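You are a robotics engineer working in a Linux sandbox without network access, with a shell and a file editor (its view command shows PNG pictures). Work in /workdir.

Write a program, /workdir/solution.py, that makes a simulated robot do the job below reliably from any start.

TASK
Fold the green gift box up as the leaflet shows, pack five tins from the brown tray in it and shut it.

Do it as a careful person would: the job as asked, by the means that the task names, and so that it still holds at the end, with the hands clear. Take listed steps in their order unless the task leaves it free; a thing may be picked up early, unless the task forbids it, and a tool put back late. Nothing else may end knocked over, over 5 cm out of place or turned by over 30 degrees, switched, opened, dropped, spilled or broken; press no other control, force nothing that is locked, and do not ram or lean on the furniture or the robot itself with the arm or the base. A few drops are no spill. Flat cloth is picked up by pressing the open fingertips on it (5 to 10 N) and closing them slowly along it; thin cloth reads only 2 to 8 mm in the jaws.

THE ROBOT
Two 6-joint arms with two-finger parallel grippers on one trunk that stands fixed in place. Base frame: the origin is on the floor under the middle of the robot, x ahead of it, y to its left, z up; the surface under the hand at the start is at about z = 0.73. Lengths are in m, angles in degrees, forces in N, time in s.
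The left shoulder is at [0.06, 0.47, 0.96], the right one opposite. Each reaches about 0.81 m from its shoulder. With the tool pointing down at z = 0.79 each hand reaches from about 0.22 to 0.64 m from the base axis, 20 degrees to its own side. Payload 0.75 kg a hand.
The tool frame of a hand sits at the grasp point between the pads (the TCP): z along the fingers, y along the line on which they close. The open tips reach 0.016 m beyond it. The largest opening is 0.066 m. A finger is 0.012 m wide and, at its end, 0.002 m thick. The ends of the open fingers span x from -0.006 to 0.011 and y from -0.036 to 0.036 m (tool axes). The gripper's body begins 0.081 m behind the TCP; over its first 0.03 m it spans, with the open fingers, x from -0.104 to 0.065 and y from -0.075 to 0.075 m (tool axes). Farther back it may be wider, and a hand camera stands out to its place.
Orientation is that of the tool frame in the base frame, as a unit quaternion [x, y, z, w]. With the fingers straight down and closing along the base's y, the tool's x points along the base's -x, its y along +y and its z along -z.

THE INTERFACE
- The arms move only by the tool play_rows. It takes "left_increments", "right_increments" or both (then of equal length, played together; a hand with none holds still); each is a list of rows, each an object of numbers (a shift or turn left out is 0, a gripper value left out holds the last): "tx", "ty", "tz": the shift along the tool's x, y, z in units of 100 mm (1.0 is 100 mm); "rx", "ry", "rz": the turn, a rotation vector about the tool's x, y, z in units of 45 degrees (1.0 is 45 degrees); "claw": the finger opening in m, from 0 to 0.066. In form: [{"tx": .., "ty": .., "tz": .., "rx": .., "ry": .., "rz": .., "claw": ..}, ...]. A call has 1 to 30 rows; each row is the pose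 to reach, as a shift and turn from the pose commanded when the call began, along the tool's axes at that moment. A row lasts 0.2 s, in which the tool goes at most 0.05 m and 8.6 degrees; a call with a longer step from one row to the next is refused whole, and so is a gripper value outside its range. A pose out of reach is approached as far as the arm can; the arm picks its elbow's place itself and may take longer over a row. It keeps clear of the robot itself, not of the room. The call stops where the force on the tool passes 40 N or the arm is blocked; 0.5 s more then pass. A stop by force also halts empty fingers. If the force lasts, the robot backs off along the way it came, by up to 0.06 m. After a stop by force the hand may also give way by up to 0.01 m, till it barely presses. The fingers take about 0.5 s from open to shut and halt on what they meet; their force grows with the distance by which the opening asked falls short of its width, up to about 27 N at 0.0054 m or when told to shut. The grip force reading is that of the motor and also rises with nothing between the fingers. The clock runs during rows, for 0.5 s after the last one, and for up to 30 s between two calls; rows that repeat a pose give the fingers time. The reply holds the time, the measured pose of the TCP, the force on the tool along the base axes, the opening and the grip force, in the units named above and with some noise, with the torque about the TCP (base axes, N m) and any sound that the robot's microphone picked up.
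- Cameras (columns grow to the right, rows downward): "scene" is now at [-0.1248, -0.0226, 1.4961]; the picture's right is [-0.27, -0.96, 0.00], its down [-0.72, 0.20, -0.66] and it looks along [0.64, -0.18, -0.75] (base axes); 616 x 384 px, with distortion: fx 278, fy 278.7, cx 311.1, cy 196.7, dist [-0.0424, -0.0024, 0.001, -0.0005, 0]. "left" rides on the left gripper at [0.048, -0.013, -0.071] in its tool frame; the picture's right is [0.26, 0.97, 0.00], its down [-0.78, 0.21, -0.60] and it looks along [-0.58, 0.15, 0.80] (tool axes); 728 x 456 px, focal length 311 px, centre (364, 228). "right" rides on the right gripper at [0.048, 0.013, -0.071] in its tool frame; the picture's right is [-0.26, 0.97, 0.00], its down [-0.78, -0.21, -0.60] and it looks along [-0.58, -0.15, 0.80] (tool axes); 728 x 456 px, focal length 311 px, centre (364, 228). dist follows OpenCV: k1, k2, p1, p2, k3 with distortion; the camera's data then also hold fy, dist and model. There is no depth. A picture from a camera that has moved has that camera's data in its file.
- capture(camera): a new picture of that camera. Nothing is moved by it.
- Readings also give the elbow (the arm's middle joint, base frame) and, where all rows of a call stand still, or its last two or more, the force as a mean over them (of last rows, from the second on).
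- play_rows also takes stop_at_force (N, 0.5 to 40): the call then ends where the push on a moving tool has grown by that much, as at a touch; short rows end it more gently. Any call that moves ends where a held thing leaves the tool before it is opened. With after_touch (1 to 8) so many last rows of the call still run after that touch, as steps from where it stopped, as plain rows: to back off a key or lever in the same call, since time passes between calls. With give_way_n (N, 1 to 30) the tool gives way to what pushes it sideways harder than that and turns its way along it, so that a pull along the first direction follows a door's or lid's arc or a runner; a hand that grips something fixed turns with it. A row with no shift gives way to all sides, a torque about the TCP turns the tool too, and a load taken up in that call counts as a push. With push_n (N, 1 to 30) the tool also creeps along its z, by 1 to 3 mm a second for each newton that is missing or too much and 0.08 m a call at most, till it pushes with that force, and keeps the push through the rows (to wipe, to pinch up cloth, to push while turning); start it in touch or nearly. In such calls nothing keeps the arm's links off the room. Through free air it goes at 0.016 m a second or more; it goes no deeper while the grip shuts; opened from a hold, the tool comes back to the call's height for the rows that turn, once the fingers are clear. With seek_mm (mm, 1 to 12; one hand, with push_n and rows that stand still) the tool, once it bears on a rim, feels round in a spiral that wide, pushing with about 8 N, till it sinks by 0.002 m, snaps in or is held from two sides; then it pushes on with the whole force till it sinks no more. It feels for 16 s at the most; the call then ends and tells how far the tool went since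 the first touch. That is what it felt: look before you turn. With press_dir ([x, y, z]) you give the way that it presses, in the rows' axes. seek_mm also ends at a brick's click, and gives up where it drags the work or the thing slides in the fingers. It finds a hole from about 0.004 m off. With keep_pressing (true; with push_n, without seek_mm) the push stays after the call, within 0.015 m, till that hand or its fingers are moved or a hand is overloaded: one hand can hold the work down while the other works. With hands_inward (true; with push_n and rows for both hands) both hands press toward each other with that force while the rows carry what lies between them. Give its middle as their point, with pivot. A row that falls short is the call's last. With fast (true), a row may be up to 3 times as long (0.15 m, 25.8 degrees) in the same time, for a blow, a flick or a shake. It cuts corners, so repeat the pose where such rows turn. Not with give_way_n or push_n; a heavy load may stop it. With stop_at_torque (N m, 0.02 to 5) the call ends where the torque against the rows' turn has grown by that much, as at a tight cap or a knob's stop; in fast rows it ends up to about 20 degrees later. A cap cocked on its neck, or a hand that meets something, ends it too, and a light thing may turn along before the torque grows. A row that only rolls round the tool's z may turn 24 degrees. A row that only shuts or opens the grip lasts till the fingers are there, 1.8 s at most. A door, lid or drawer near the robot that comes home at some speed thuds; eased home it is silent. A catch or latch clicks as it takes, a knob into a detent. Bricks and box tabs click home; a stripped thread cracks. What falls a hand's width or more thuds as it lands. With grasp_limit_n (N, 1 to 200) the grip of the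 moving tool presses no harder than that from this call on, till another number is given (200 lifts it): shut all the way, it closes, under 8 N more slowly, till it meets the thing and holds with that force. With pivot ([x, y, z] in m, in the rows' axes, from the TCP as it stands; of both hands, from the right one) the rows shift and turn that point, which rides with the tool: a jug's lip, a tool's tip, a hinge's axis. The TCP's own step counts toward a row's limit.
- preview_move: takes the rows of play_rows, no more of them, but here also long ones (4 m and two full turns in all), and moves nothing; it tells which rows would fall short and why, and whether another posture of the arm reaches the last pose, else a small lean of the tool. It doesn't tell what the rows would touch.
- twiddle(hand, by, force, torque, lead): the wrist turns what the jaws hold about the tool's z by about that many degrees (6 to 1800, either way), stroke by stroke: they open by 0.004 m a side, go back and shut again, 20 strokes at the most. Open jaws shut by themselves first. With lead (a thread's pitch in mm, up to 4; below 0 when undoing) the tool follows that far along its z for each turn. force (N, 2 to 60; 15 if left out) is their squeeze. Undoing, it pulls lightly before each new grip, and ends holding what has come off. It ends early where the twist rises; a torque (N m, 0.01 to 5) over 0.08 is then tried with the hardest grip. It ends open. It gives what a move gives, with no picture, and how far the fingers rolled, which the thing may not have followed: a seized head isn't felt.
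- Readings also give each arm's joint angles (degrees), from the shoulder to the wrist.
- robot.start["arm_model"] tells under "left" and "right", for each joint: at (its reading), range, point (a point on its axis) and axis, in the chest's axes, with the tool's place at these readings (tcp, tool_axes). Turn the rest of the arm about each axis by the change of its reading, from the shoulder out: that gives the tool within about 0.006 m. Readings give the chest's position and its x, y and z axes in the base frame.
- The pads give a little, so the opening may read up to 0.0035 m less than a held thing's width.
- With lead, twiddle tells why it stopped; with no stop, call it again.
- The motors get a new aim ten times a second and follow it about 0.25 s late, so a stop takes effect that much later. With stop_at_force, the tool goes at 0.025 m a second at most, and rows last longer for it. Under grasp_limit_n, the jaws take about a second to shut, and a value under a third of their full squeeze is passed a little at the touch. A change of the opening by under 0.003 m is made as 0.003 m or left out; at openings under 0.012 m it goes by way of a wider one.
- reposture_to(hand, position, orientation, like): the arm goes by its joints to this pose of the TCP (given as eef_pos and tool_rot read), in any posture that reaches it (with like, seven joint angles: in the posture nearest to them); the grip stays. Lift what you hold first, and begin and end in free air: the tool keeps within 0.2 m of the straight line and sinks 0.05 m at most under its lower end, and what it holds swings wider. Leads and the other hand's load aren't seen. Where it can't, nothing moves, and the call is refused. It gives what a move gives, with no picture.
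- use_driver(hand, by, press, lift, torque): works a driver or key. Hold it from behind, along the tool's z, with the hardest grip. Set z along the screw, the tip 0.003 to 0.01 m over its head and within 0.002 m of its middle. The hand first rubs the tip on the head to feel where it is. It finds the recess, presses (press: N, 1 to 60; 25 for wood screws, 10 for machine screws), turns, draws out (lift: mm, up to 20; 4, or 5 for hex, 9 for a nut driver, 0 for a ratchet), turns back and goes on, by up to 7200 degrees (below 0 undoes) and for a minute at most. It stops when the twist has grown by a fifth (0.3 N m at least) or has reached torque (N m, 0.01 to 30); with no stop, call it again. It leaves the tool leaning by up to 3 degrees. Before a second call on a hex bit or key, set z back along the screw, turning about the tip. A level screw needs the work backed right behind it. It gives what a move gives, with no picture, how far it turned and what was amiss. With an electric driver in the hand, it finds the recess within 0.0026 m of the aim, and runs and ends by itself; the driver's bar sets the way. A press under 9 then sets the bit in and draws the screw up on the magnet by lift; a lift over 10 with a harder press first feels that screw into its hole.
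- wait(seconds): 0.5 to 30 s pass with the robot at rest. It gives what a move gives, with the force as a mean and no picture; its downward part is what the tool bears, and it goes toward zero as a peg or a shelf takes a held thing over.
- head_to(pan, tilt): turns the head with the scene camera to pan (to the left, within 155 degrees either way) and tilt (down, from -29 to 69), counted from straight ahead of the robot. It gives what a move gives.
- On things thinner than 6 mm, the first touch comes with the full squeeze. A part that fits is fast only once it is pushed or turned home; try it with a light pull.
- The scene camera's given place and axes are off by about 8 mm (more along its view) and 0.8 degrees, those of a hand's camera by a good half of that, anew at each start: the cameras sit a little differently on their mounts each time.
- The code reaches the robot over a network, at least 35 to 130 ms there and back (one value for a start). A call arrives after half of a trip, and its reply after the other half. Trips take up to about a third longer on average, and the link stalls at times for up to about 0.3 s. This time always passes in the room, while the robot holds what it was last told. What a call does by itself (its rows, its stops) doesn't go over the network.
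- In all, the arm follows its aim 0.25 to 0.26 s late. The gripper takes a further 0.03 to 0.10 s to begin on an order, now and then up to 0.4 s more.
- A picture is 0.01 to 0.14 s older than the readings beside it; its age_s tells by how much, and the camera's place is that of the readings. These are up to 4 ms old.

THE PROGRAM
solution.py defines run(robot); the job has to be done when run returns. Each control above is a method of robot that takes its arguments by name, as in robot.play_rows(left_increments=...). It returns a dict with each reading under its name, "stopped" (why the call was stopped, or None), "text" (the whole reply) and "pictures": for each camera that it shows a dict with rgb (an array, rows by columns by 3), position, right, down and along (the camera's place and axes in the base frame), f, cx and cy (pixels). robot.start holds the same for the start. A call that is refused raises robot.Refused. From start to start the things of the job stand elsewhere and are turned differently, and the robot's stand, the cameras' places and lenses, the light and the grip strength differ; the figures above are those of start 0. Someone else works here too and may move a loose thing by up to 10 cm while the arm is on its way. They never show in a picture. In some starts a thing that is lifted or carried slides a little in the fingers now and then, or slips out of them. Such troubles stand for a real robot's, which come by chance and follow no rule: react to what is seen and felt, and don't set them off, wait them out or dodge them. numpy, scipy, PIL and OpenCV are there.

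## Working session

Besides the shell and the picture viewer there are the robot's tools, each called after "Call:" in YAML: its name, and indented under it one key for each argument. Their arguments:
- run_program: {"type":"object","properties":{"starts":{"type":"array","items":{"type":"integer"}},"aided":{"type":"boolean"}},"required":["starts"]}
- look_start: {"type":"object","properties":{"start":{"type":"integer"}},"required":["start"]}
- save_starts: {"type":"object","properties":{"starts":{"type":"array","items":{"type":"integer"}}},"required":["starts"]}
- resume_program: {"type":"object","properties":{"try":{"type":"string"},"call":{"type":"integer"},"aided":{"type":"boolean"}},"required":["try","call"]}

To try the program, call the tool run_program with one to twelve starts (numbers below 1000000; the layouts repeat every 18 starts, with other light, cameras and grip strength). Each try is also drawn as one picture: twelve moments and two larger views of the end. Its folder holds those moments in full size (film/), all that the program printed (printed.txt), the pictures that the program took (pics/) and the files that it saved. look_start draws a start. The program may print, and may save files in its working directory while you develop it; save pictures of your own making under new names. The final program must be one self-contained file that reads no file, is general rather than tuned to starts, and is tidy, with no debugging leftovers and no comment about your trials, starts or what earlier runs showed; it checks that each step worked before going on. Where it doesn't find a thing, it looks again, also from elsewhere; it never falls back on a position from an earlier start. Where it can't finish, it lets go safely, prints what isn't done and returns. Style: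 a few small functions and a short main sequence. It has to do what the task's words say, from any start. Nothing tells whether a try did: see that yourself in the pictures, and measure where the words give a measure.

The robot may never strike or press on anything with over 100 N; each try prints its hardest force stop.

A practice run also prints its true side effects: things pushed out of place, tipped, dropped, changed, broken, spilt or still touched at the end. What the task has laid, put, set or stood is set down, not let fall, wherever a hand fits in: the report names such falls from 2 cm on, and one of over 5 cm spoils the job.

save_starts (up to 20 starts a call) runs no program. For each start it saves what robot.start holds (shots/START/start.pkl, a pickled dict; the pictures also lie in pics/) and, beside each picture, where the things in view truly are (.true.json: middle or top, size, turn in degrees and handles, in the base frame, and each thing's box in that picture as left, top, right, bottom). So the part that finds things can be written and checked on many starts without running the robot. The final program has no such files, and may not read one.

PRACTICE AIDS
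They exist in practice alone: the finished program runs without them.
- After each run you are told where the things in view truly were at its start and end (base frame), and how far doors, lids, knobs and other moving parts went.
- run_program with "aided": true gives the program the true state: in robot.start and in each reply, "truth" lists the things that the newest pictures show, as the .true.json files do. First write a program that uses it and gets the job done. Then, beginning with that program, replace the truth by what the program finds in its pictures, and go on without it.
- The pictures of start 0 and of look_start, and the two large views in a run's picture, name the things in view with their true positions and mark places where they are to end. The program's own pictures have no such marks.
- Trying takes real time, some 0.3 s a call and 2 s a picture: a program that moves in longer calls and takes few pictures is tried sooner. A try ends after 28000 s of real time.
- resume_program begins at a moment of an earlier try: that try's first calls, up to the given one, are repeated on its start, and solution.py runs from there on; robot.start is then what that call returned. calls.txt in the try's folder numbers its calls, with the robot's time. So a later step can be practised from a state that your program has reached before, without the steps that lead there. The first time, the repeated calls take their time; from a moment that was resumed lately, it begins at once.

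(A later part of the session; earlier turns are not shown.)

```bash
cd /workdir; cat src/e_steps.py
```

```text
# ---------------------------------------------------------------- poses of a hand on the box

def hand(x, y, z, yaw, lean_x=0.0, lean_y=0.0):
    """A hand that points down, its camera facing yaw, its wrist leaning so many degrees towards +x and +y."""
    return shift(x, y, z) @ turn(-lean_y, lean_x) @ turn(z=yaw) @ turn(y=180)


def pressing(u, v, yaw, lean, height=0.0):
    """Both fingertips on the flat card."""
    return shift(u, v, CARD + 5 * abs(np.sin(lean * DEG)) + height) @ turn(z=yaw) @ turn(y=180 + lean)


class Grip:
    """Poses of a hand whose fingers close across a panel.

    The panel's slope counts from flat, the hand's roll from upright towards the inside.
    """

    def __init__(self, box, name, lean, yaw, along):
        a, b, *others = PANELS[name][1]
        line = (b - a) / norm(b - a)
        self.crease = shift(*(a + b) / 2 + line * along)
        self.crease[:3, :2] = np.c_[np.cross(line, (0, 0, 1)), line]
        self.width = -apply(inv(self.crease), others)[:, 0].min()
        self.wrist = shift(z=5 * abs(np.sin(lean * DEG))) @ turn(x=lean) @ turn(z=yaw) @ turn(y=180)
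        self.box, self.name, self.way = box, name, (lean, yaw, along)

    def lookout(self):
        return self.crease @ shift(25, 0, 115) @ self.wrist @ shift(x=25)

    def pinch(self, inset, roll, opening, height=0.0):
        """The inner fingertip on the card, so far inside the crease."""
        height += CARD / 2 + 2.1 * np.sin(max(roll, 0) * DEG)
        return self.crease @ shift(inset, 0, height) @ turn(y=roll) @ shift(-opening / 2) @ self.wrist

    def edge(self, slope, **folds):
        """The panel's free edge, with its own crease giving way."""
        state = {**self.box.state, **folds}
        state[self.name] += slope - sum(state[name] for name in CREASES.get(self.name, [self.name]))
        return self.box.frame(self.name, state) @ self.crease @ shift(-self.width, 0, -CARD / 2)

    def fork(self, slope, roll, depth, opening, **folds):
        """The panel's edge against the outer finger, so deep between the fingers."""
        return self.edge(slope, **folds) @ turn(y=roll - slope) @ shift(opening / 2 + depth / 10, 0, -depth) @ self.wrist

    def push(self, slope, roll, depth, opening):
        """The outer fingertip on the panel's outside, so far from its edge."""
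        return self.edge(slope) @ shift(depth) @ turn(y=roll - slope) @ shift(opening / 2) @ self.wrist

    def ear(self, angle, height=0.0):
        """Astride the upper edge of an ear."""
        far, back = np.sign(self.crease[:2, 3])
        spot = shift(far * (116 + height), back * 122, CARD / 2) @ turn(y=90 * far)
        return self.box.frame(self.name, {self.name: angle}) @ spot @ self.wrist

    def curl(self, front, over, roll, gap):
        """The inner fingertip on the lining's outside and the outer one so far off the wall; with that opening.

        Rim and lining together are folded by the angle over.
        """
        rim = max(over / 14, over - 123)
        spot = self.box.frame("lining", {"front": front, "rim": rim, "lining": over - rim}) @ self.crease @ shift(-36, 0, -1.5)
        opening = np.clip((spot[1, 3] + 93 + gap) / np.cos(roll * DEG), 9, 66)
        return spot @ turn(y=roll - front - over) @ shift(-opening / 2) @ self.wrist, opening

    def clamp(self, height, roll=0.0):
        """Astride the finished front wall."""
        return shift(self.crease[0, 3], WALL, height) @ turn(z=90) @ turn(y=roll) @ self.wrist


WALL = -88.2
STATIONS = {"near side": (0, 55, -55), "far side": (0, 55, -55), "near wing": (15, -15, 45), "far wing": (-15, 15, -45),
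            "flap": (0, 40, -40)}


def grips(box, name, leans=(0, 12, -12, 25, -25)):
    return [Grip(box, name, *way) for way in product(leans, (90, -90), STATIONS.get(name, [0]))]


# ---------------------------------------------------------------- handling the box

def lead(rig, arm, *poses, **options):
    """Moves the hand through poses that are given on the box."""
    box = rig.box.pose()
    rig.move(arm, *[(box @ each[0], each[1]) if isinstance(each, tuple) else box @ each for each in poses], **options)


def follow(rig, arm, poses, presses=None):
    """The same against a load, pressing down so hard and making up step by step for what the soft joints yield."""
    extra = np.zeros(3)
    for pose, press in zip(poses, presses or [0] * len(poses)):
        for _ in range(3):
            with suppress(Slipped):
                lead(rig, arm, pose, free=False, push=extra[:2], press=press - extra[2])
                tell(rig, arm, 'f' + str(extra.round()))
                if norm(arm.force) < 31:
                    extra = np.clip(extra + arm.wanting(), [-10, -10, press - 17], 10)
                if norm(between(arm.pose(), arm.pose(arm.goal))[:3]) < 5:
                    break
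        tell(rig, arm, 'curl')


def survey(rig, arm=None, slid=6.0):
    """Measures the box with the head's camera and that arm's. Gives the head's view."""
    box, views = rig.box, [rig.look(each) for each in dict.fromkeys((arm, None))]
    before, best = box.state, (np.inf, None)
    for size in (slid, 25, 50):
        box.measure(views, size)
        best = box.misfit, box.state = min(best, (box.mismatch(views), box.state), key=lambda each: each[0])
        if box.misfit < 2:
            break
    else:
        if box.mismatch(views[-1:]) > 5:
            box.state = before
            raise Failed("the box does not look as it should")
    box.loose = {}
    return views[-1]


def reach_for(rig, arm, ways, claw=66):
    """Brings the hand to the start of the best of the ways."""
    way, joints = choose(rig, arm, ways)
    start = rig.box.pose() @ ways[way][0]
    if steps(arm.pose(), start, 25, 12) > 1 or abs(joints - arm.q).max() > 1:
        travel(rig, arm, start, joints, claw)
    return way


def approach(rig, arm, ways):
    """The same, with a look at the box from there."""
    before = arm.q
    way = reach_for(rig, arm, ways)
    if arm.q is not before:
        survey(rig, arm)
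    return way


def look_over(rig):
    """Surveys the box afresh; if it has loose panels, with a hand above them."""
    loose = rig.box.loose
    with attempt():
        survey(rig, slid=20)
    if loose:
        u, v, _ = np.mean([apply(rig.box.frame(name), PANELS[name][1]).mean(0) for name in loose], 0)
        rig.box.loose = loose
        reach_for(rig, rig.left, {way: [pressing(u, v, *way) @ shift(z=-190)] * 2
                                  for way in product(range(0, 360, 45), (15, 0, -15, 30))})
        survey(rig, rig.left, 12)


def hold_ways(spots, start=(0, 0, 110)):
    return {spot: [shift(*start) @ pressing(*spot), pressing(*spot)] for spot in spots}


def bear_on(rig, arm, pose, force, push=(0, 0)):
    """Presses down at the pose, less hard if the reading comes near the robot's limit. Gives the force used."""
    used = min(force, 8)
    while True:
        lead(rig, arm, pose, pace=5, press=used, push=np.multiply(push, used > 8))
        tell(rig, arm, f'bear{used:.0f}')
        more = min(force - used, (29 - norm(arm.force)) / 1.5)
        if more < 2:
            return used
        used += more


def hold_down(rig, arm, ways, force):
    spot = approach(rig, arm, ways)
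    lead(rig, arm, shift(z=10) @ pressing(*spot), claw=20, pace=20)
    bear_on(rig, arm, pressing(*spot), force)
    return pressing(*spot)


def hold_for(rig, arm, holds, force, ways, *tasks):
    """Holds the box down in such a way that the other hand can work along one of the ways."""
    make_room(rig, (arm, holds), (rig.other(arm), ways), *tasks)
    holds = sparing(rig, arm, holds, ways)
    if room_for(rig, arm, holds, alone=False) < min(ROOMY, room_for(rig, arm, holds)):
        park(rig, rig.other(arm))
    return hold_down(rig, arm, holds, force)


def withdraw(rig, arm, *poses, **options):
    """Moves the hand away from what it touches, and goes on if the robot stops at that."""
    with attempt():
        return rig.move(arm, *poses, pace=18, free=False, **options)
    rig.move(arm, poses[-1], pace=18, free=False, **options)


def let_go(rig, arm, height=100):
    withdraw(rig, arm, shift(z=10) @ arm.pose(), shift(z=height) @ arm.pose())


def way_out(rig, arm):
    """The room that the hand has on its best way up from the work, and the end of that way."""
    pose = arm.pose()
    rise = max(TABLE + 130 - pose[2, 3], 40)
    ends = [shift(z=rise) @ pose, pose @ shift(z=-rise), shift(0, rise / 3 * arm.side, rise) @ pose]
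    ways = np.array([[blend(pose, end, share) for share in (0.3, 0.6, 1)] for end in ends])
    rooms = leeway(rig, arm, ways, alone=False)[0].max(0).clip(None, ROOMY)
    return rooms.max(), ends[rooms.argmax()]


def stand_back(rig):
    """Lets go of everything and takes both hands away, the freer one first."""
    busy = [arm for arm in rig.arms if not is_parked(arm)]
    for arm in busy:
        opening = 66 if arm.squeeze > 3 or arm.width > 25 else arm.claw
        with attempt():
            withdraw(rig, arm, shift(z=3) @ arm.pose(), (shift(z=6) @ arm.pose(), opening), grasp_limit_n=200)
    for arm in sorted(busy, key=lambda arm: -way_out(rig, arm)[0]):
        with attempt():
            withdraw(rig, arm, way_out(rig, arm)[1])
        with attempt():
            park(rig, arm)


def take(rig, arm, grip):
    """Shuts the fingers on a raised panel. Gives the hand's roll and how deep the panel lies between them."""
    slope = rig.box.slope(grip.name)
    roll = max(slope - 90, -13)
    depth = min(grip.edge(slope)[2, 3] - 1.2, 18)
    askew = (roll + 90 - slope) * DEG
    opening = depth * (np.tan(askew) - 0.1) + CARD / np.cos(askew)
    ready = grip.fork(slope, roll, depth, opening + 4)
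    lead(rig, arm, ready @ shift(z=-depth - 15), ready, claw=opening + 16, pace=18)
    rig.settle(arm, rig.box.pose() @ ready, within=1.5 if depth < 18 else 3)
    tell(rig, arm, 'in', grip)
    lead(rig, arm, ready, shift(z=3 * askew) @ ready, claw=0, free=False)
    return roll, depth


def release(rig, arm, opening):
    withdraw(rig, arm, arm.pose(), arm.pose() @ shift(z=-35), claw=opening, grasp_limit_n=200)


def slide_holds(box):
    """Holds for sliding the box: on a side that stands, or else with the fingertips on its bottom."""
    holds = {grip: [grip.lookout(), grip.fork(77, -13, 18, 2)] for name in box.standing() for grip in grips(box, name)}
    return holds or hold_ways((0, v, yaw, lean) for lean in (0, 20, -20) for v in (60, 20) for yaw in range(0, 360, 45))


def slide_box(rig, place):
    stages = [blend(np.eye(4), inv(rig.box.pose()) @ on_table(*place), share) for share in (0, 0.5, 1)]
    ways = {way: [above, *(stage @ on for stage in stages), stages[-1] @ above]
            for way, (above, on) in slide_holds(rig.box).items()}
    arm = max(rig.arms, key=lambda arm: min(ROOMY, room_for(rig, arm, ways)))
    park(rig, rig.other(arm))
    if rig.box.standing():
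        grip = approach(rig, arm, ways)
        held = grip.fork(rig.box.slope(grip.name), *take(rig, arm, grip), 0)
        lead(rig, arm, *[stage @ held for stage in stages[1:]], pace=10)
        rig.box.put(arm.pose() @ inv(held))
        release(rig, arm, 30)
    else:
        held, way = hold_down(rig, arm, ways, 8), (place - rig.box.place())[:2]
        lead(rig, arm, stages[-1] @ held, pace=10, press=8, push=4 * way / (norm(way) + 5))
        rig.box.put(arm.pose() @ inv(held))
        let_go(rig, arm, 50)
    rig.move(arm, shift(z=65) @ arm.pose(), claw=66, pace=25)
    survey(rig, arm, slid=10)
    if arm is rig.right:
        park(rig, arm)


def make_room(rig, *tasks, rising=None):
    """Slides the box to where the hands have room for the tasks, if need be. Tells whether it did."""
    for slides in range(3):
        place = best_place(rig, tasks, slide_holds(rig.box), rising)
        if place is None:
            return slides > 0
        slide_box(rig, place)
    return True


# ---------------------------------------------------------------- raising a panel from the table

SPAN = 63.0
# Ways to pinch, tried in turn: the roll at which both fingertips touch down, the squeeze and the inward push.
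PINCHES = [(-2.3, 14.5, 3), (-2.7, 16.5, 6), (-2.0, 13.5, 0), (-2.4, 15.5, 8), (-3.0, 14, 2), (-2.1, 18, 4), (-2.5, 11.5, 0)]


def pinch_ways(box, name, tried=()):
    return {grip: [grip.lookout(), *(grip.pinch(SPAN - grip.width, roll, 66) for roll in (-3, 15, 40))]
            for grip in grips(box, name, (0, 8, -8)) if grip.way not in tried}


def bend_ways(box, name):
    start = [(14, -13, 10, 24)] * int(box.slope(name) < 25) + [(max(box.slope(name), 36), -13, 18, 14)]
    end = (135, 46, 18, 2) if name in (*SIDES, "lining") else (168, 47, 12, 2)
    return {grip: [grip.lookout(), *(grip.fork(*each) for each in (*start, (100, 15, 18, 2), end))]
            for grip in grips(box, name)}


def pinch_up(rig, arm, grip, level, squeeze, push):
    """Lifts a panel that lies flat: one finger presses beside its crease, the other takes its edge along.

    The arm helps only with a push towards its shoulder, since one away from it unloads the fingers.
    Gives the roll up to which the edge stayed on the finger.
    """
    inset, raised, reached = SPAN - grip.width, grip.edge(rig.box.slope(grip.name))[2, 3], 0
    inward = (rig.box.pose() @ grip.crease)[:2, 0]
    inward *= push * (inward @ [np.cos(arm.q[0]), np.sin(arm.q[0])] < -0.2)

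    def rolled(roll):
        c, s = inset * np.cos(roll * DEG), inset * np.sin(roll * DEG)
        return grip.pinch(inset, roll, min(arm.width + 2, c + np.sqrt(grip.width**2 - (s + CARD / 2 + raised) ** 2)))

    above = grip.pinch(inset, level, 66, 6)
    lead(rig, arm, shift(z=15) @ above, above, claw=66, pace=20)
    rig.settle(arm, rig.box.pose() @ above)
    with attempt():
        press = bear_on(rig, arm, grip.pinch(inset, level, 66), 26)
        lead(rig, arm, *[grip.pinch(inset, level, SPAN - 2)] * 2, claw=46, grasp_limit_n=12, press=press)
        tell(rig, arm, 'sq', grip)
        for first, last, limit, share in ((-1.8, 3, 12, 1), (4, 14, squeeze, 1), (15, 25, 12.5, 0.5), (26, 38, 10, 0)):
            press += min(0, 30 - norm(arm.force))
            lead(rig, arm, *map(rolled, np.linspace(first, last, 10)), grasp_limit_n=limit, press=press, push=share * inward)
            tell(rig, arm, 'sq', grip)
            if arm.squeeze < 3:
                break
            reached = last
    pose = arm.pose()
    withdraw(rig, arm, shift(z=5) @ pose, (shift(z=12) @ pose, 66), (shift(z=20) @ pose, 66))
    withdraw(rig, arm, shift(z=35) @ pose, claw=66, grasp_limit_n=200)
    return reached


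def press_over(rig, arm, grip, top, seconds):
    """Presses a panel, held by its faces and leaning far inwards, down to the slope top."""
    lead(rig, arm, *[grip.push(slope, 45, 12, opening) for slope, opening in ((138, 3), (148, 5), (158, 7))],
         press=12, grasp_limit_n=12, pace=5)
    tell(rig, arm, 'over', grip)
    lead(rig, arm, (grip.push(160, 35, 12, 14), 14), *[(grip.push(top, 0, 12, 28), 28)] * 2, press=12)
    rig.wait(seconds)
    tell(rig, arm, 'top', grip)
    lead(rig, arm, *[grip.push(slope, 0, 12, 28) for slope in (140, 115, 85)], free=False, grasp_limit_n=200)


def bend(rig, arm, grip, top, seconds):
    """Takes a raised panel between the fingers and bends it on; with a deep grip as far as the slope top."""
    held = False
    with attempt():
        roll, depth = take(rig, arm, grip)
        for rolls in ((roll + 5, 5), np.linspace(5, min(top - 91, 46), 4)[1:])[int(arm.width < 2.5):]:
            askew = np.arctan2(max(arm.width - 2, 0), depth + 2) / DEG
            if arm.holds():
                lead(rig, arm, *[grip.fork(roll + 90 - askew, roll, depth, arm.width) for roll in rolls], free=False)
        tell(rig, arm, 'roll', grip)
        held = arm.holds()
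        if held and depth > 14 and top > 140:
            press_over(rig, arm, grip, top, seconds)
        else:
            rig.wait(seconds * (held and depth > 14))
            lead(rig, arm, grip.fork(100 - askew, 10, depth, arm.width), free=False)
    release(rig, arm, 50)
    return held


def raise_panel(rig, name, least, top, seconds):
    """Folds a panel until it stays at the least slope, by holding it bent to the slope top for a while."""
    arm, box, lost, tried = rig.left, rig.box, False, []
    for _ in range(16):
        slope = box.slope(name)
        if slope >= least:
            return
        if slope < (24 if lost else 8):
            make_room(rig, (arm, bend_ways(box, name)), (arm, pinch_ways(box, name)), rising=name)
            others = pinch_ways(box, name, tried[-6:])
            grip = approach(rig, arm, others if room_for(rig, arm, others) > 0 else pinch_ways(box, name))
            box.loose = {name: (0, 40)}
            lost, roll = False, pinch_up(rig, arm, grip, *PINCHES[len(tried) % len(PINCHES)])
            box.loose = {name: (max(slope - 6, roll - 30, 0), max(slope + 2, 0.9 * roll + 2))}
            tried.append(grip.way)
        else:
            make_room(rig, (arm, bend_ways(box, name)), rising=name)
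            grip = approach(rig, arm, bend_ways(box, name))
            box.loose = {name: (max(slope - 6, 0), 116)}
            lost = not bend(rig, arm, grip, top, seconds)
        lead(rig, arm, grip.lookout(), claw=66, pace=25)
        survey(rig, arm)
    raise Failed(f"the {name} does not come up")


# ---------------------------------------------------------------- ears and front wall

def ear_ways(box, name):
    return {grip: [grip.ear(box.state[name], 90), *map(grip.ear, np.linspace(box.state[name], 140, 5)), grip.ear(95, 90)]
            for grip in grips(box, name, (0, 12, -12))}


FRONT_HOLDS = hold_ways((u, -180, -90 * way, lean * way) for way in (1, -1) for lean in (45, 35) for u in (0, 35, -35))


def turn_ear(rig, name):
    """Turns an ear in while the other hand keeps the box from turning with it."""
    arm, angle = rig.left, rig.box.state[name]
    hold_for(rig, rig.right, FRONT_HOLDS, 12, ear_ways(rig.box, name))
    grip = approach(rig, arm, ear_ways(rig.box, name))
    rig.box.loose = {name: (0, 100)}
    lead(rig, arm, grip.ear(angle, 35), grip.ear(angle), claw=24, pace=18)
    lead(rig, arm, grip.ear(angle), claw=0, free=False)
    tell(rig, arm, 'sq')
    if arm.holds():
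        lead(rig, arm, *map(grip.ear, np.linspace(angle, 140, 13)[1:]), free=False)
        rig.wait(15)
        tell(rig, arm, 'top')
        angle = 95
        lead(rig, arm, *map(grip.ear, (123, 106, angle)), free=False)
        rig.box.state[name] = 82 if arm.holds() else 40
    release(rig, arm, 24)
    lead(rig, arm, grip.ear(angle, 90), claw=66, pace=25)
    let_go(rig, rig.right, 110)
    rig.box.loose = {name: (rig.box.state[name] - 30, 100)}
    survey(rig, arm)


def fold_ears(rig):
    for name in EARS * 3:
        if rig.box.state[name] < 72:
            turn_ear(rig, name)
    park(rig, rig.right)
    if min(rig.box.state[name] for name in EARS) < 72:
        raise Failed("an ear does not stay in")


# Stages of rolling the front wall over the ears, as Grip.curl takes them, with the downward force that they need.
CURL = {(35, 52, -42, 200): 0, (50, 64, -42, 200): 0, (65, 71, -42, 40): 2, (77, 80, -34, 30): 5,
        (84, 95, -18, 22): 9, (86, 112, -8, 18): 11, (87, 120, -5, 8): 11, (88, 131, -2, 5): 11,
        (90, 144, 0, 3): 8, (90, 158, 0, 1): 5, (90, 172, 0, 0): 3}
INSIDE_HOLDS = hold_ways((0, 10, 90 * way + aside, lean * way)
                         for way, lean in ((1, 35), (1, 45), (-1, 50)) for aside in (0, 15, -15))
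CREST_PRESSES = hold_ways(((u, -86.5, 90 * way + aside, lean * way, 48) for lean in (20, 12, 27) for aside in (0, -20, 20)
                           for u in (50, 68) for way in (1, -1)), (0, 25, 32))
LOCKED = {**dict.fromkeys([*SIDES, "near front ear", "far front ear", "front"], 89.5), "rim": 84, "lining": 96}
SPRUNG = {"front": (44, 60), "rim": (8, 32), "lining": (40, 100)}


def wall_grips(box):
    """Grips on the lining that leave the other hand room on the wall's top."""
    return [Grip(box, "lining", *way) for way in ((0, 90, 35), (-12, 90, 35), (-12, -90, 52), (-22, -90, 40), (-22, 90, 35))]


def curl_ways(box):
    return {grip: [grip.lookout(), grip.fork(77, -13, 18, 2, front=0), grip.fork(90, 0, 18, 2, front=70),
                   shift(0, -25) @ grip.curl(*min(CURL))[0], *(grip.curl(*stage)[0] for stage in list(CURL)[1::2])]
            for grip in wall_grips(box)}


def lift_front(rig, grip):
    """Breaks the front wall's crease by lifting the wall by its lining."""
    arm, rig.box.loose = rig.right, {"front": (0, 44), "lining": (25, 65)}
    take(rig, arm, grip)
    follow(rig, arm, [grip.fork(80 + front / 7, front / 7 - 10, 18, 2, front=front) for front in (15, 35, 55, 72)])
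    rig.wait(5)
    lead(rig, arm, grip.fork(85, -5, 18, 2, front=37), free=False)
    if not arm.holds():
        raise Failed("the lining slipped out")
    release(rig, arm, 40)
    rig.box.state.update(front=37, rim=8, lining=37)


def curl_front(rig, grip):
    """Pushes the lining over the ears with one finger and squeezes the doubled wall."""
    arm, state = rig.right, rig.box.state
    over = state["rim"] + state["lining"]
    stages = [stage for stage in CURL if stage[1] > min(over, 125)]
    slope = rig.box.slope("lining") * DEG
    start = shift(0, -25 * np.sin(slope), -25 * np.cos(slope)) @ grip.curl(state["front"], over, stages[0][2], 200)[0]
    lead(rig, arm, shift(z=40) @ start, start, claw=66, pace=20)
    rig.box.loose = SPRUNG
    follow(rig, arm, [grip.curl(*stage) for stage in stages] + [(grip.clamp(17), 0)], [*map(CURL.get, stages), 2])
    if not 6 < arm.width < 14:
        raise Failed("the front wall is not between the fingers")


def stroke_lining(rig, foot):
    """Strokes down the doubled wall with a light grip, squeezes it and goes back up with the fingers eased."""
    for claw, squeeze, height, press in ((0, 8, 18, 12), (0, 8, 18, 18), (0, 6, 18, 18), (0, 6, 18, 22), (0, 200, 18, 12),
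                                         (13, 200, 18, 6), (13, 200, 25, 0), (0, 8, 24, 0)):
        with suppress(Slipped):
            rig.move(rig.right, *[shift(z=height) @ foot] * 3, claw=claw, press=press, free=False, grasp_limit_n=squeeze)
        tell(rig, rig.right, 'top')


def click_tabs(rig, grip):
    """One hand presses on the wall's top while the other strokes the lining down: until the tabs click, and once more."""
    (left, right), box = rig.arms, rig.box
    rig.move(right, right.pose(), press=2, free=False)
    let_go(rig, left, 70)
    spot = reach_for(rig, left, CREST_PRESSES, claw=3)
    for aside in (0, -3, 3, -6, 0):
        box.state, box.loose = {**box.state, **LOCKED, "rim": 62, "lining": 118}, {}
        with attempt():
            survey(rig, left, 10)
        box.loose = SPRUNG
        crest, foot = shift(y=aside) @ pressing(*spot), box.pose() @ grip.clamp(0)
        foot[:2, 3] = right.pose()[:2, 3]
        lead(rig, left, shift(z=22) @ crest, shift(z=12) @ crest, claw=3, pace=15)
        rig.settle(left, box.pose() @ shift(z=12) @ crest)
        bear_on(rig, left, crest, 8)
        tell(rig, left, 'crest')
        if left.pose()[2, 3] > TABLE + 52:
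            bear_on(rig, left, crest, 28, push=-3 * box.pose()[:2, 1])
            for count in range(3):
                clicked = rig.clicks
                if clicked or count < 2:
                    stroke_lining(rig, foot)
                if clicked:
                    withdraw(rig, right, right.pose(), claw=30, grasp_limit_n=200)
                    return rig.wait(20)
        let_go(rig, left, TABLE + 75 - left.pose()[2, 3])
    raise Failed("the tabs do not click")


def fold_front(rig):
    """Stands the front wall up, rolls its lining over the ears and sees that it stays so."""
    box = rig.box
    if not rig.clicks:
        raise_panel(rig, "lining", 45, 120, 0)
        hold_for(rig, rig.left, INSIDE_HOLDS, 18, curl_ways(box), (rig.left, CREST_PRESSES))
        grip = approach(rig, rig.right, sparing(rig, rig.right, curl_ways(box), CREST_PRESSES))
        if box.state["front"] < 25:
            lift_front(rig, grip)
        curl_front(rig, grip)
        click_tabs(rig, grip)
    box.state.update(LOCKED)
    box.loose = {"front": (40, 90)}
    stand_back(rig)
    survey(rig, slid=12)
    if box.state["front"] < 75:
        rig.clicks, box.loose = 0, SPRUNG
        raise Failed("the front wall has sprung open")
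    box.state.update(LOCKED)
    box.locked = set(LOCKED)
```

```bash
cd /workdir; cat src/c_box.py src/h_setup.py; cat dev/harness.py dev/all.py
```

```text
# ---------------------------------------------------------------- the box

def panels():
    """Each panel of the blank: its parent and its corners, anticlockwise; the first two lie on its crease."""
    table = {
        "bottom": (None, [(86.5, 91.5), (-86.5, 91.5), (-86.5, -91.5), (86.5, -91.5)]),
        "front": ("bottom", [(88, -91.5), (-88, -91.5), (-88, -141.5), (88, -141.5)]),
        "rim": ("front", [(83.5, -141.5), (-83.5, -141.5), (-83.5, -148.5), (83.5, -148.5)]),
        "lining": ("rim", [(83.3, -148.5), (-83.3, -148.5), (-80.4, -196), (80.4, -196)]),
        "back": ("bottom", [(-86.5, 91.5), (86.5, 91.5), (86.5, 141.5), (-86.5, 141.5)]),
        "lid": ("back", [(-82.3, 141.5), (82.3, 141.5), (82.3, 314), (-82.3, 314)]),
        "flap": ("lid", [(-76.8, 314), (76.8, 314), (65.2, 355.2), (-65.2, 355.2)])}
    for name, parent, corners in (
            ("side", "bottom", [(86.5, 89), (86.5, -89), (136, -89), (136, 89)]),
            ("front ear", "{} side", [(134, -88.2), (89, -88.2), (89, -148), (124, -148), (134, -128)]),
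            ("back ear", "{} side", [(90, 88.2), (134, 88.2), (134, 125), (124, 145), (90, 145)]),
            ("wing", "lid", [(82.3, 306.9), (82.3, 146), (99.1, 154.8), (112.4, 171.9), (123.5, 193.2),
                             (123.5, 290.8)])):
        table["far " + name] = parent.format("far"), corners
        table["near " + name] = parent.format("near"), [(-u, v) for u, v in corners[1::-1] + corners[:1:-1]]
    return {name: (parent, np.array([(u, v, CARD / 2) for u, v in corners]))
            for name, (parent, corners) in table.items()}


PANELS = panels()
SIDES = ["far side", "near side"]
EARS = ["near back ear", "near front ear", "far front ear", "far back ear"]
# The creases whose folds add up to a panel's slope, where there is more than its own.
CREASES = {"lining": ["front", "rim", "lining"], "lid": ["back", "lid"]}


def cut_edges(name):
    corners = PANELS[name][1]
    if name == "bottom":
        return join(edge_points([(u, v, CARD / 2) for u, v in slot], 2) for slot in SLOTS)
    return edge_points(np.roll(corners, -1, 0), 3, closed=False)


CUT_EDGES = {name: cut_edges(name) for name in PANELS}
RIMS = {name: np.vstack([np.linspace(a, b, 1 + int(norm(b - a) / 20), endpoint=False)
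                         for a, b in zip(corners, np.roll(corners, -1, 0))]) for name, (_, corners) in PANELS.items()}
PLACE = ("x", "y", "yaw")


class Box:
    """Where the box lies and how far each of its creases is folded.

    Creases that have been worked on since the last look are loose: they may be anywhere within a range.
    Those that the front wall's tabs hold are locked.
    """

    def __init__(self, place):
        self.state = {**dict(zip(PLACE, place)), **{name: 0.0 for name in PANELS}}
        self.loose = {}
        self.locked = set()
        self.misfit = 0.0

    def place(self):
        return np.array([self.state[name] for name in PLACE])

    def pose(self):
        return on_table(*self.place())

    def put(self, pose):
        self.state.update(x=pose[0, 3], y=pose[1, 3], yaw=np.arctan2(pose[1, 0], pose[0, 0]) / DEG)

    def slope(self, name):
        return sum(self.state[each] for each in CREASES.get(name, [name]))

    def standing(self):
        return [name for name in SIDES if self.state[name] > 55]

    def frame(self, name, changes=()):
        """What takes the panel's points from the flat blank to where they are on the box."""
        parent, (a, b, *_) = PANELS[name]
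        if parent is None:
            return np.eye(4)
        angle = dict(changes).get(name, self.state[name])
        return self.frame(parent, changes) @ shift(*a) @ turn(*(b - a) / norm(b - a) * angle) @ shift(*-a)

    def points(self, rising=None):
        """Points that outline the room the box takes while a panel rises. After the flap, that is the back wall."""
        rising = "back" if self.state["flap"] > 60 else rising
        folds = [{}, *({rising: angle} for angle in range(10, 60, 12) if rising)]
        return np.vstack([apply(frame, RIMS[name]) for fold in folds for name, frame in self.frames(fold).items()])

    def gap(self, points):
        return np.min([gap_to_block(points, frame, PANELS[name][1].min(0) - 1.5, PANELS[name][1].max(0) + 1.5)
                       for name, frame in self.frames().items()], 0)

    def frames(self, changes=()):
        """For each panel, what takes its points from the flat blank to where they are now."""
        state = {**self.state, **dict(changes)}
        frames = {"bottom": on_table(state["x"], state["y"], state["yaw"])}
        for name, (parent, (a, b, *_)) in list(PANELS.items())[1:]:
            frames[name] = frames[parent] @ shift(*a) @ turn(*(b - a) / norm(b - a) * state[name]) @ shift(*-a)
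        return frames

    def edges(self, view, frames):
        """The rims of the panels' faces towards the camera, as an entry of a model to fit."""
        eye = view.pose[:3, 3]
        facing = {name: np.tanh((apply(inv(frame), eye)[2] - CARD / 2) / 3) for name, frame in frames.items()}
        points = np.vstack([apply(frames[name], CUT_EDGES[name][0] + [0, 0, facing[name] * CARD / 2])
                            for name in PANELS])

        def directions():
            along = np.vstack([CUT_EDGES[name][1] @ frames[name][:3, :3].T * facing[name] for name in PANELS])
            for name, (_, corners) in PANELS.items():
                start, ends = apply(inv(frames[name]), eye), apply(inv(frames[name]), points)
                share = (CARD / 2 - start[2]) / (ends[:, 2] - start[2] + 1e-9)
                hits = start + share[:, None] * (ends - start)
                inside = np.cross(np.roll(corners, -1, 0) - corners, hits[:, None] - corners)[..., 2].min(1) > 0
                along[inside & (share > 0) & (share < 1)] = 0
            return along

        return view, view.pose, points, directions, False

    def edges_seen(self, view, frames):
        """How many points of the rims lie on borders of the card, and of the loose panels' edges on its flutes."""
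        _, _, points, along, _ = self.edges(view, frames)
        count = view.find_edges(points, along(), 1.5)[0].sum()
        for name in self.loose:
            shades = np.log(10 + view.sample(view.rgb[..., 0], view.project(apply(frames[name], CUT_EDGES[name][0]))))
            count += 2 * np.nansum((abs(np.diff(shades, 2)) / 0.3 - 0.3).clip(0, 1))
        return count

    def silhouette(self, view, frames):
        """The box as the view would show it, at half size."""
        pixels = view.project(np.vstack([apply(frames[name], RIMS[name]) for name in PANELS]))
        mask = np.zeros(view.card.shape, np.uint8)
        for rim in np.split(np.rint(pixels * 8).astype(np.int32), np.cumsum([len(rim) for rim in RIMS.values()])[:-1]):
            cv2.fillPoly(mask, [rim], 1, shift=4)
        return mask

    def mismatch(self, views):
        """By how many pixels, on the whole, the box's outline misses that in the views."""
        wrong, outline = 50, 10
        for view in views:
            mask = self.silhouette(view, self.frames())
            inner, outer, around = cv2.erode(mask, None), cv2.dilate(mask, None), cv2.dilate(mask, np.ones((13, 13)))
            bare = cv2.morphologyEx(view.card, cv2.MORPH_CLOSE, np.ones((7, 7))) < -0.5
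            wrong += (inner & bare).sum() + ((around - outer) & (view.card > 0.5)).sum()
            outline += ((outer - mask) & bare).sum()
        return 2 * wrong / outline

    def measure(self, views, slid):
        """Updates the state from pictures, where the box may have slid by about so much."""
        loose = self.loose

        def overlap(changes):
            frames = self.frames(changes)
            return sum(np.vdot(self.silhouette(view, frames).astype(np.float32), view.card)
                       * ((view.pose[2, 3] - TABLE) / 200) ** 2 for view in views)

        def support(changes):
            frames = self.frames(changes)
            return sum(self.edges_seen(view, frames) * 220 / (view.pose[2, 3] - TABLE) for view in views)

        def align(size):
            names = [*PLACE, *loose]
            start = np.array([self.state[name] for name in names])
            simplex = start + np.vstack([0 * start, np.diag([1, 1, 0.4] + [1.2] * len(loose))]) * size
            best = minimize(lambda x: -overlap(zip(names, x)), start, method="Nelder-Mead",
                            options={"initial_simplex": simplex, "xatol": abs(size) / 30, "fatol": np.inf})
            self.state.update(zip(names, best.x))

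        def scan(score, step):
            now = [self.state[name] for name in loose]
            choices = product(*(np.arange(low, high + 1, step * len(loose)) for low, high in loose.values()))
            best = max(choices, key=lambda angles: score(dict(zip(loose, angles))) - norm(np.subtract(angles, now)) / 20)
            self.state.update(zip(loose, best))

        def refine(spreads):
            def model(x):
                frames = self.frames(zip(spreads, x))
                return [self.edges(view, frames) for view in views]

            x, _ = fit(model, [self.state[name] for name in spreads], list(spreads.values()), (6, 4, 3))
            self.state.update(zip(spreads, x))

        self.state = {**self.state, **{name: np.clip(self.state[name], *loose[name]) for name in loose}}
        for size in (2 * slid, -2 * slid):
            align(size)
            scan(overlap, 4)
        align(6)
        refine(dict.fromkeys(PLACE, 1.5))
        scan(overlap if len(loose) > 1 else lambda changes: support(changes) + overlap(changes) / 40, 2)
        refine({name: 1.5 for name in self.state if name in loose or self.state[name] and name not in self.locked})
        self.state.update({name: np.clip(self.state[name], *loose[name]) for name in loose})


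# ---------------------------------------------------------------- getting ready

def learn_arm(rig, arm, place):
    """Looks at the blank from several postures and learns the arm's errors from that."""
    shots = []
    for v, yaw, lean_x, lean_y, height in ((60, 10, 0, 5, 250), (0, 60, -20, 30, 150), (120, 110, 15, 20, 200),
                                           (-60, 150, 20, 35, 170), (-90, 90, 0, 45, 130), (-40, 40, 20, 10, 140),
                                           (200, -10, -15, -15, 170), (220, -60, 0, -5, 220), (0, -20, 0, 30, 190)):
        for extra in range(0, 50, 5):
            target = apply(on_table(*place), (0, v if arm.side > 0 else v / 3 - 80, 0))
            pose = hand(*target, -yaw * arm.side, lean_x, (lean_y + extra) * arm.side)
            pose = pose @ shift(z=height / pose[2, 2])
            pose[0, 3] = np.clip(pose[0, 3], 290, 400)
            if arm.solve(shift(10, -10 * arm.side) @ pose) is not None:
                rig.swing(arm, arm.solve(pose), claw=66)
                rig.wait(0.5)
                picture = rig.robot.capture(camera=arm.name)["pictures"][arm.name]
                shots.append((arm.q, View(picture), picture))
                break
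    return calibrate(arm, shots, place)




def turn_head(rig, aside=0):
    if rig.aside != aside:
        rig.robot.head_to(pan=12 + aside, tilt=52)
        rig.aside = aside
        rig.wait(0.5)


def look_for_blank(rig):
    for aside in (0, 20, -20, 45, -45):
        turn_head(rig, aside)
        place = find_blank(rig)
        if place is not None:
            return place
    raise Failed("the flat box is not to be seen")


def get_ready(rig):
    """Finds the blank and what stands around it, and learns the errors of arms and cameras."""
    for arm in rig.arms:
        rig.swing(arm, arm.solve(parked(arm)))
    place = look_for_blank(rig)
    for arm in rig.arms:
        for _ in range(3):
            found = learn_arm(rig, arm, place)
            print(arm.name, found, abs(arm.errors / ARM_SPREAD).max().round(1))
            rig.swing(arm, arm.solve(parked(arm)))
            before, place = place, look_for_blank(rig)
            if norm(place - before) < 3 and sum(found[1:]) > 300:
                break
            arm.errors *= 0
        else:
            raise Failed(f"the {arm.name} hand's camera does not find the flat box")
    rig.box = Box(place)
    rig.room = Room(rig.look(), rig.box)


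# ---------------------------------------------------------------- the job

def raise_sides(rig):
    for name in sorted(SIDES, key=lambda name: -room_for(rig, rig.left, bend_ways(rig.box, name))):
        raise_panel(rig, name, 77, 137, 25)


def raise_wings(rig):
    for name in ("far wing", "near wing"):
        raise_panel(rig, name, 86, 160, 25)


def raise_flap(rig):
    raise_panel(rig, "flap", 72, 137, 25)


STEPS = [(get_ready, "finding the box"), (raise_sides, "raising the sides"), (fold_ears, "turning the ears in"),
         (fold_front, "locking the front wall"), (raise_wings, "raising the lid's wings"),
         (raise_flap, "raising the lid's flap"), (raise_back, "raising the back wall"),
         (pack_tins, "packing the tins"), (shut_lid, "shutting the lid")]


def carry_out(rig, step):
    """Tries the step up to four times, with a fresh look at the box after each setback."""
    for _ in range(4):
        try:
            if rig.box:
                look_over(rig)
            step(rig)
            return True
        except (Failed, rig.robot.Refused) as why:
            print("Setback:", why)
            stand_back(rig)
    return False


def run(robot):
    rig = Rig(robot)
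    for number, (step, _) in enumerate(STEPS):
        if not carry_out(rig, step):
            print("Not done:", ", ".join(name for _, name in STEPS[number:]))
            return
    print("The box is folded, packed and shut.")
import pickle as _pk, base64 as _b64, traceback as _tb
np.set_printoptions(suppress=True,linewidth=200,precision=1)
class Spy:
    def __init__(s,r): s.r=r; s.n=0; s.start=r.start; s.Refused=r.Refused; s.truth={}; s.both={}; s.pics=[]; s.tag=''; s.trace=[]
    def __getattr__(s,k):
        f=getattr(s.r,k)
        def g(**kw):
            r=f(**kw); s.n+=1
            if 'time' in r: s.t=r['time']
            if s.n-G.get('since',0)>G.get('budget',380): raise RuntimeError('step too long')
            for line in r['text'].split('\n'):
                if any(w in line.lower() for w in('sound','heard','click','thud','short')): print('   !!',s.n,line[:200])
                if 'out of reach' in line and G.get('strict',0): raise RuntimeError(line)
            if k=='capture':
                s.truth={t['name'].replace('green gift box','').strip() or 'box':t for t in r.get('truth') or []}
                s.both.update(s.truth); c=kw['camera']; p=r['pictures'][c]; name=f'v{s.n:04d}_{c}_{s.tag}'
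                cv2.imwrite(name+'.jpg',np.asarray(p['rgb'])[...,::-1],[1,95])
                rig=G.get('rig'); arm={'left':rig.left,'right':rig.right}.get(c)
                v=View({**p,'rgb':np.zeros((4,4,3))})
                s.pics.append((name,{a:b for a,b in p.items() if a!='rgb'},arm.pose()@arm.camera_mount() if arm else v.pose@nudge(rig.head_errors),r.get('truth'),[(a.pose(),a.width) for a in rig.arms],dict(rig.box.state) if rig.box else None,G.pop('ask',None)))
            return r
        return g
G={}
def mark(name,**extra):
    rig=G['rig']; G.update(extra,since=rig.robot.n)
    st=dict(arms=[a.__dict__ for a in rig.arms],rig={k:_enc(v) for k,v in rig.__dict__.items() if k not in('robot','left','right','arms','reply')},G={k:(('obj',type(v).__name__,{a:b for a,b in v.__dict__.items() if b is not rig}) if type(v).__name__ in('Box','Room') else v) for k,v in G.items() if k!='rig'},n=rig.robot.n)
    _pk.dump(st,open(f'state_{name}.pkl','wb')); print('MARK',name,'call',rig.robot.n,'t',getattr(rig.robot,'t',0))
def snap(tag,*cams):
    rig=G['rig']; rig.robot.tag=tag; T={}
    for c in cams or ('scene',): rig.robot.capture(camera=c); T.update(rig.robot.truth)
    rig.robot.tag=''
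    ab=lambda k:''.join(w[0] for w in k.split()).upper()
    print(rig.robot.n,tag,T.get('box',{}).get('centre'),T.get('box',{}).get('yaw'),T.get('box',{}).get('tilt'),' '.join(f"{ab(k)}={t['now']:.0f}" for k,t in sorted(T.items()) if abs(t.get('now',0))>0.5))
    return T
def where(arm,B,tag=''):
    p=inv(B)@arm.pose(); e=between(arm.nominal(arm.q),arm.aim)
    print('   ',tag,arm.name,p[:3,3],'z',np.round(p[:3,2]*100),'w',round(arm.width,1),'F',G['rig'].reply[arm.name+'_contact_force'],'grip',G['rig'].reply[arm.name+'_finger_force'],'q',(arm.q/DEG).round().astype(int)[3:],'dq',(arm.q-arm.goal)/DEG)
_play=Rig.play
def _traced(self,arm,path,claws=None,free=True,**o):
    try: _play(self,arm,path,claws,free,**o)
    finally:
        r=self.reply; self.robot.trace.append(dict(n=self.robot.n,arm=arm.name,q=arm.q,aimq=arm.solve_nominal(arm.aim,arm.q),goal=arm.goal,way=arm.way,free=free,F=r[arm.name+'_contact_force'],T=r[arm.name+'_torque'],stopped=r['stopped'],pose=arm.pose(),w=arm.width))
Rig.play=_traced
def run(robot):
    spy=Spy(robot); rig=G['rig']=Rig(spy)
    if STATE:
        st=_pk.loads(_b64.b64decode(STATE))
        for a,d in zip(rig.arms,st['arms']): a.__dict__.update(d)
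        rig.__dict__.update({k:_dec(v) for k,v in st['rig'].items()}); spy.n=st['n']; rig.reply=robot.start
        for k,v in st['G'].items():
            if isinstance(v,tuple) and len(v)==3 and isinstance(v[0],str) and v[0]=='obj':
                o=object.__new__(globals()[v[1]]); o.__dict__.update(v[2]); v=o
            G[k]=v
    try: experiment(rig)
    except Exception: print('EXC',' > '.join(f'{f.name}:{f.lineno}' for f in _tb.extract_tb(__import__('sys').exc_info()[2])),_tb.format_exc().strip().split('\n')[-1])
    _pk.dump(spy.pics,open('pics.pkl','wb'))
    _pk.dump(spy.trace,open('trace.pkl','wb'))
    print(' '*2500+'.')
TN={'front':'front wall','rim':'wall top','lining':'inner wall','back':'back wall','lid':'lid','flap':'lid flap'}
for _a,_b in(('near','left'),('far','right')):
    for _n in('side','front ear','back ear'): TN[f'{_a} {_n}']=f'{_b} {_n}'
    TN[f'{_a} wing']=f'{_b} lid wing'
def report(box,n=None,T=None):
    T=G['rig'].robot.truth if T is None else T
    print('      est',np.array([box.state[k] for k in('x','y','yaw')]),' '.join(f"{k}={box.state[k]:.0f}/{T.get(TN[k],{}).get('now',np.nan):.0f}"+(f'({n[k]})' if n else '') for k in TN if abs(box.state[k])>0.5 or abs(T.get(TN[k],{}).get('now',0))>1),sum(n.values()) if n else '')
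def see(tag,box,loose=(),cams=('right',),slid=4):
    rig=G['rig']; rig.robot.tag=tag; T={}; V=[]
    for c in cams: V.append(rig.look({'left':rig.left,'right':rig.right}.get(c))); T.update(rig.robot.truth)
    rig.robot.tag=''; n=box.measure(V,loose,slid); print(rig.robot.n,tag,end=''); report(box,n,T); return T


def _enc(v): return ('obj',type(v).__name__,v.__dict__) if type(v).__name__ in('Box','Room') else v
def _dec(v):
    if isinstance(v,tuple) and len(v)==3 and isinstance(v[0],str) and v[0]=='obj':
        o=object.__new__(globals()[v[1]]); o.__dict__.update(v[2]); return o
    return v
def tell(rig,arm,tag,grip=None):
    P=inv(rig.box.pose()@(grip.crease@shift(z=-1.5) if grip else np.eye(4)))@arm.pose(); tips=apply(P,[(0,arm.width/2,0),(0,-arm.width/2,0)])
    tips=tips[np.argsort(tips[:,0])][:,::2] if grip else tips
    ang=''
    if not grip: tips=np.r_[tips[np.argmax(tips[:,1])],(inv(rig.box.pose())[:3,:3]@between(arm.pose(arm.goal),arm.pose())[:3])].round().astype(int)
    if tag in G.get('snaps',()):
        rig.robot.tag=tag; rig.robot.capture(camera=arm.name); rig.robot.tag=''; T=rig.robot.truth
        ang=' '.join(f"{''.join(w[0] for w in k.split()) if ' ' in k else k}={T[TN[k]]['now']:.0f}" for k in TN if TN[k] in T and abs(T[TN[k]]['now']-rig.box.state[k])>3)
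    if tag[:4]=='bear' and not G.get('verbose'): return
    if tag[:2]=='f[' and not G.get('verbose'): return
    if tag=='curl' and not ang: return
    if tag=='curl': print('            ',ang); return
    print(f".  {rig.robot.n} {tag:6}",np.round(tips,1).tolist(),'w',round(arm.width,1),'g',rig.reply[arm.name+'_finger_force'],'F',np.round(rig.reply[arm.name+'_contact_force']).astype(int),ang)
_survey=survey
def survey(rig,arm=None,slid=6.0):
    loose=dict(rig.box.loose); G['ask']=(loose,slid); rig.robot.tag='s'; rig.robot.both={}; r=_survey(rig,arm,slid); rig.robot.tag=''; T=rig.robot.both; box=rig.box
    b=T.get('box'); e=b and box.place()-[b['centre'][0]*1000,b['centre'][1]*1000,b['yaw']]
    if b: e=e-G.setdefault('off',e)
    ang=' '.join(f"{k}={box.state[k]:.0f}/{T.get(TN[k],{}).get('now',np.nan):.0f}" for k in TN if k in loose or k not in box.locked and abs(box.state[k]-T.get(TN[k],{}).get('now',box.state[k]))>5)
    odd=box.misfit>1.5 or (b and abs(e).max()>2.5)
    print(('' if ang or odd else '.')+f' {rig.robot.n} see',box.place().round(),*(('err',e,'mis',round(box.misfit,1)) if odd else ()),ang)
    return r
_choose=choose
def choose(rig,arm,ways):
    way,q=_choose(rig,arm,ways); print('. choose',arm.name,list(ways).index(way),way if isinstance(way,tuple) else '','room',leeway(rig,arm,rig.box.pose()@np.array(ways[way]))[0].max().round(),(q/DEG).round()[3:]); return way,q
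_slide=slide_box
def slide_box(rig,place):
    print('SLIDE',rig.box.place(),'->',place); return _slide(rig,place)
import contextlib as _cl
@_cl.contextmanager
def attempt():
    try: yield
    except Failed as e: print('ATTEMPT FAILED',G['rig'].robot.n,e)
_stand=stand_back
def stand_back(rig):
    snap('back','left','right','scene'); _stand(rig)
def experiment(rig):
    for i,(step,name) in enumerate(STEPS):
        if i<G.get('next',0): continue
        if not carry_out(rig,step): print('NOT DONE',name); break
        mark(step.__name__.split('_')[1],next=i+1)
    snap('end')
```

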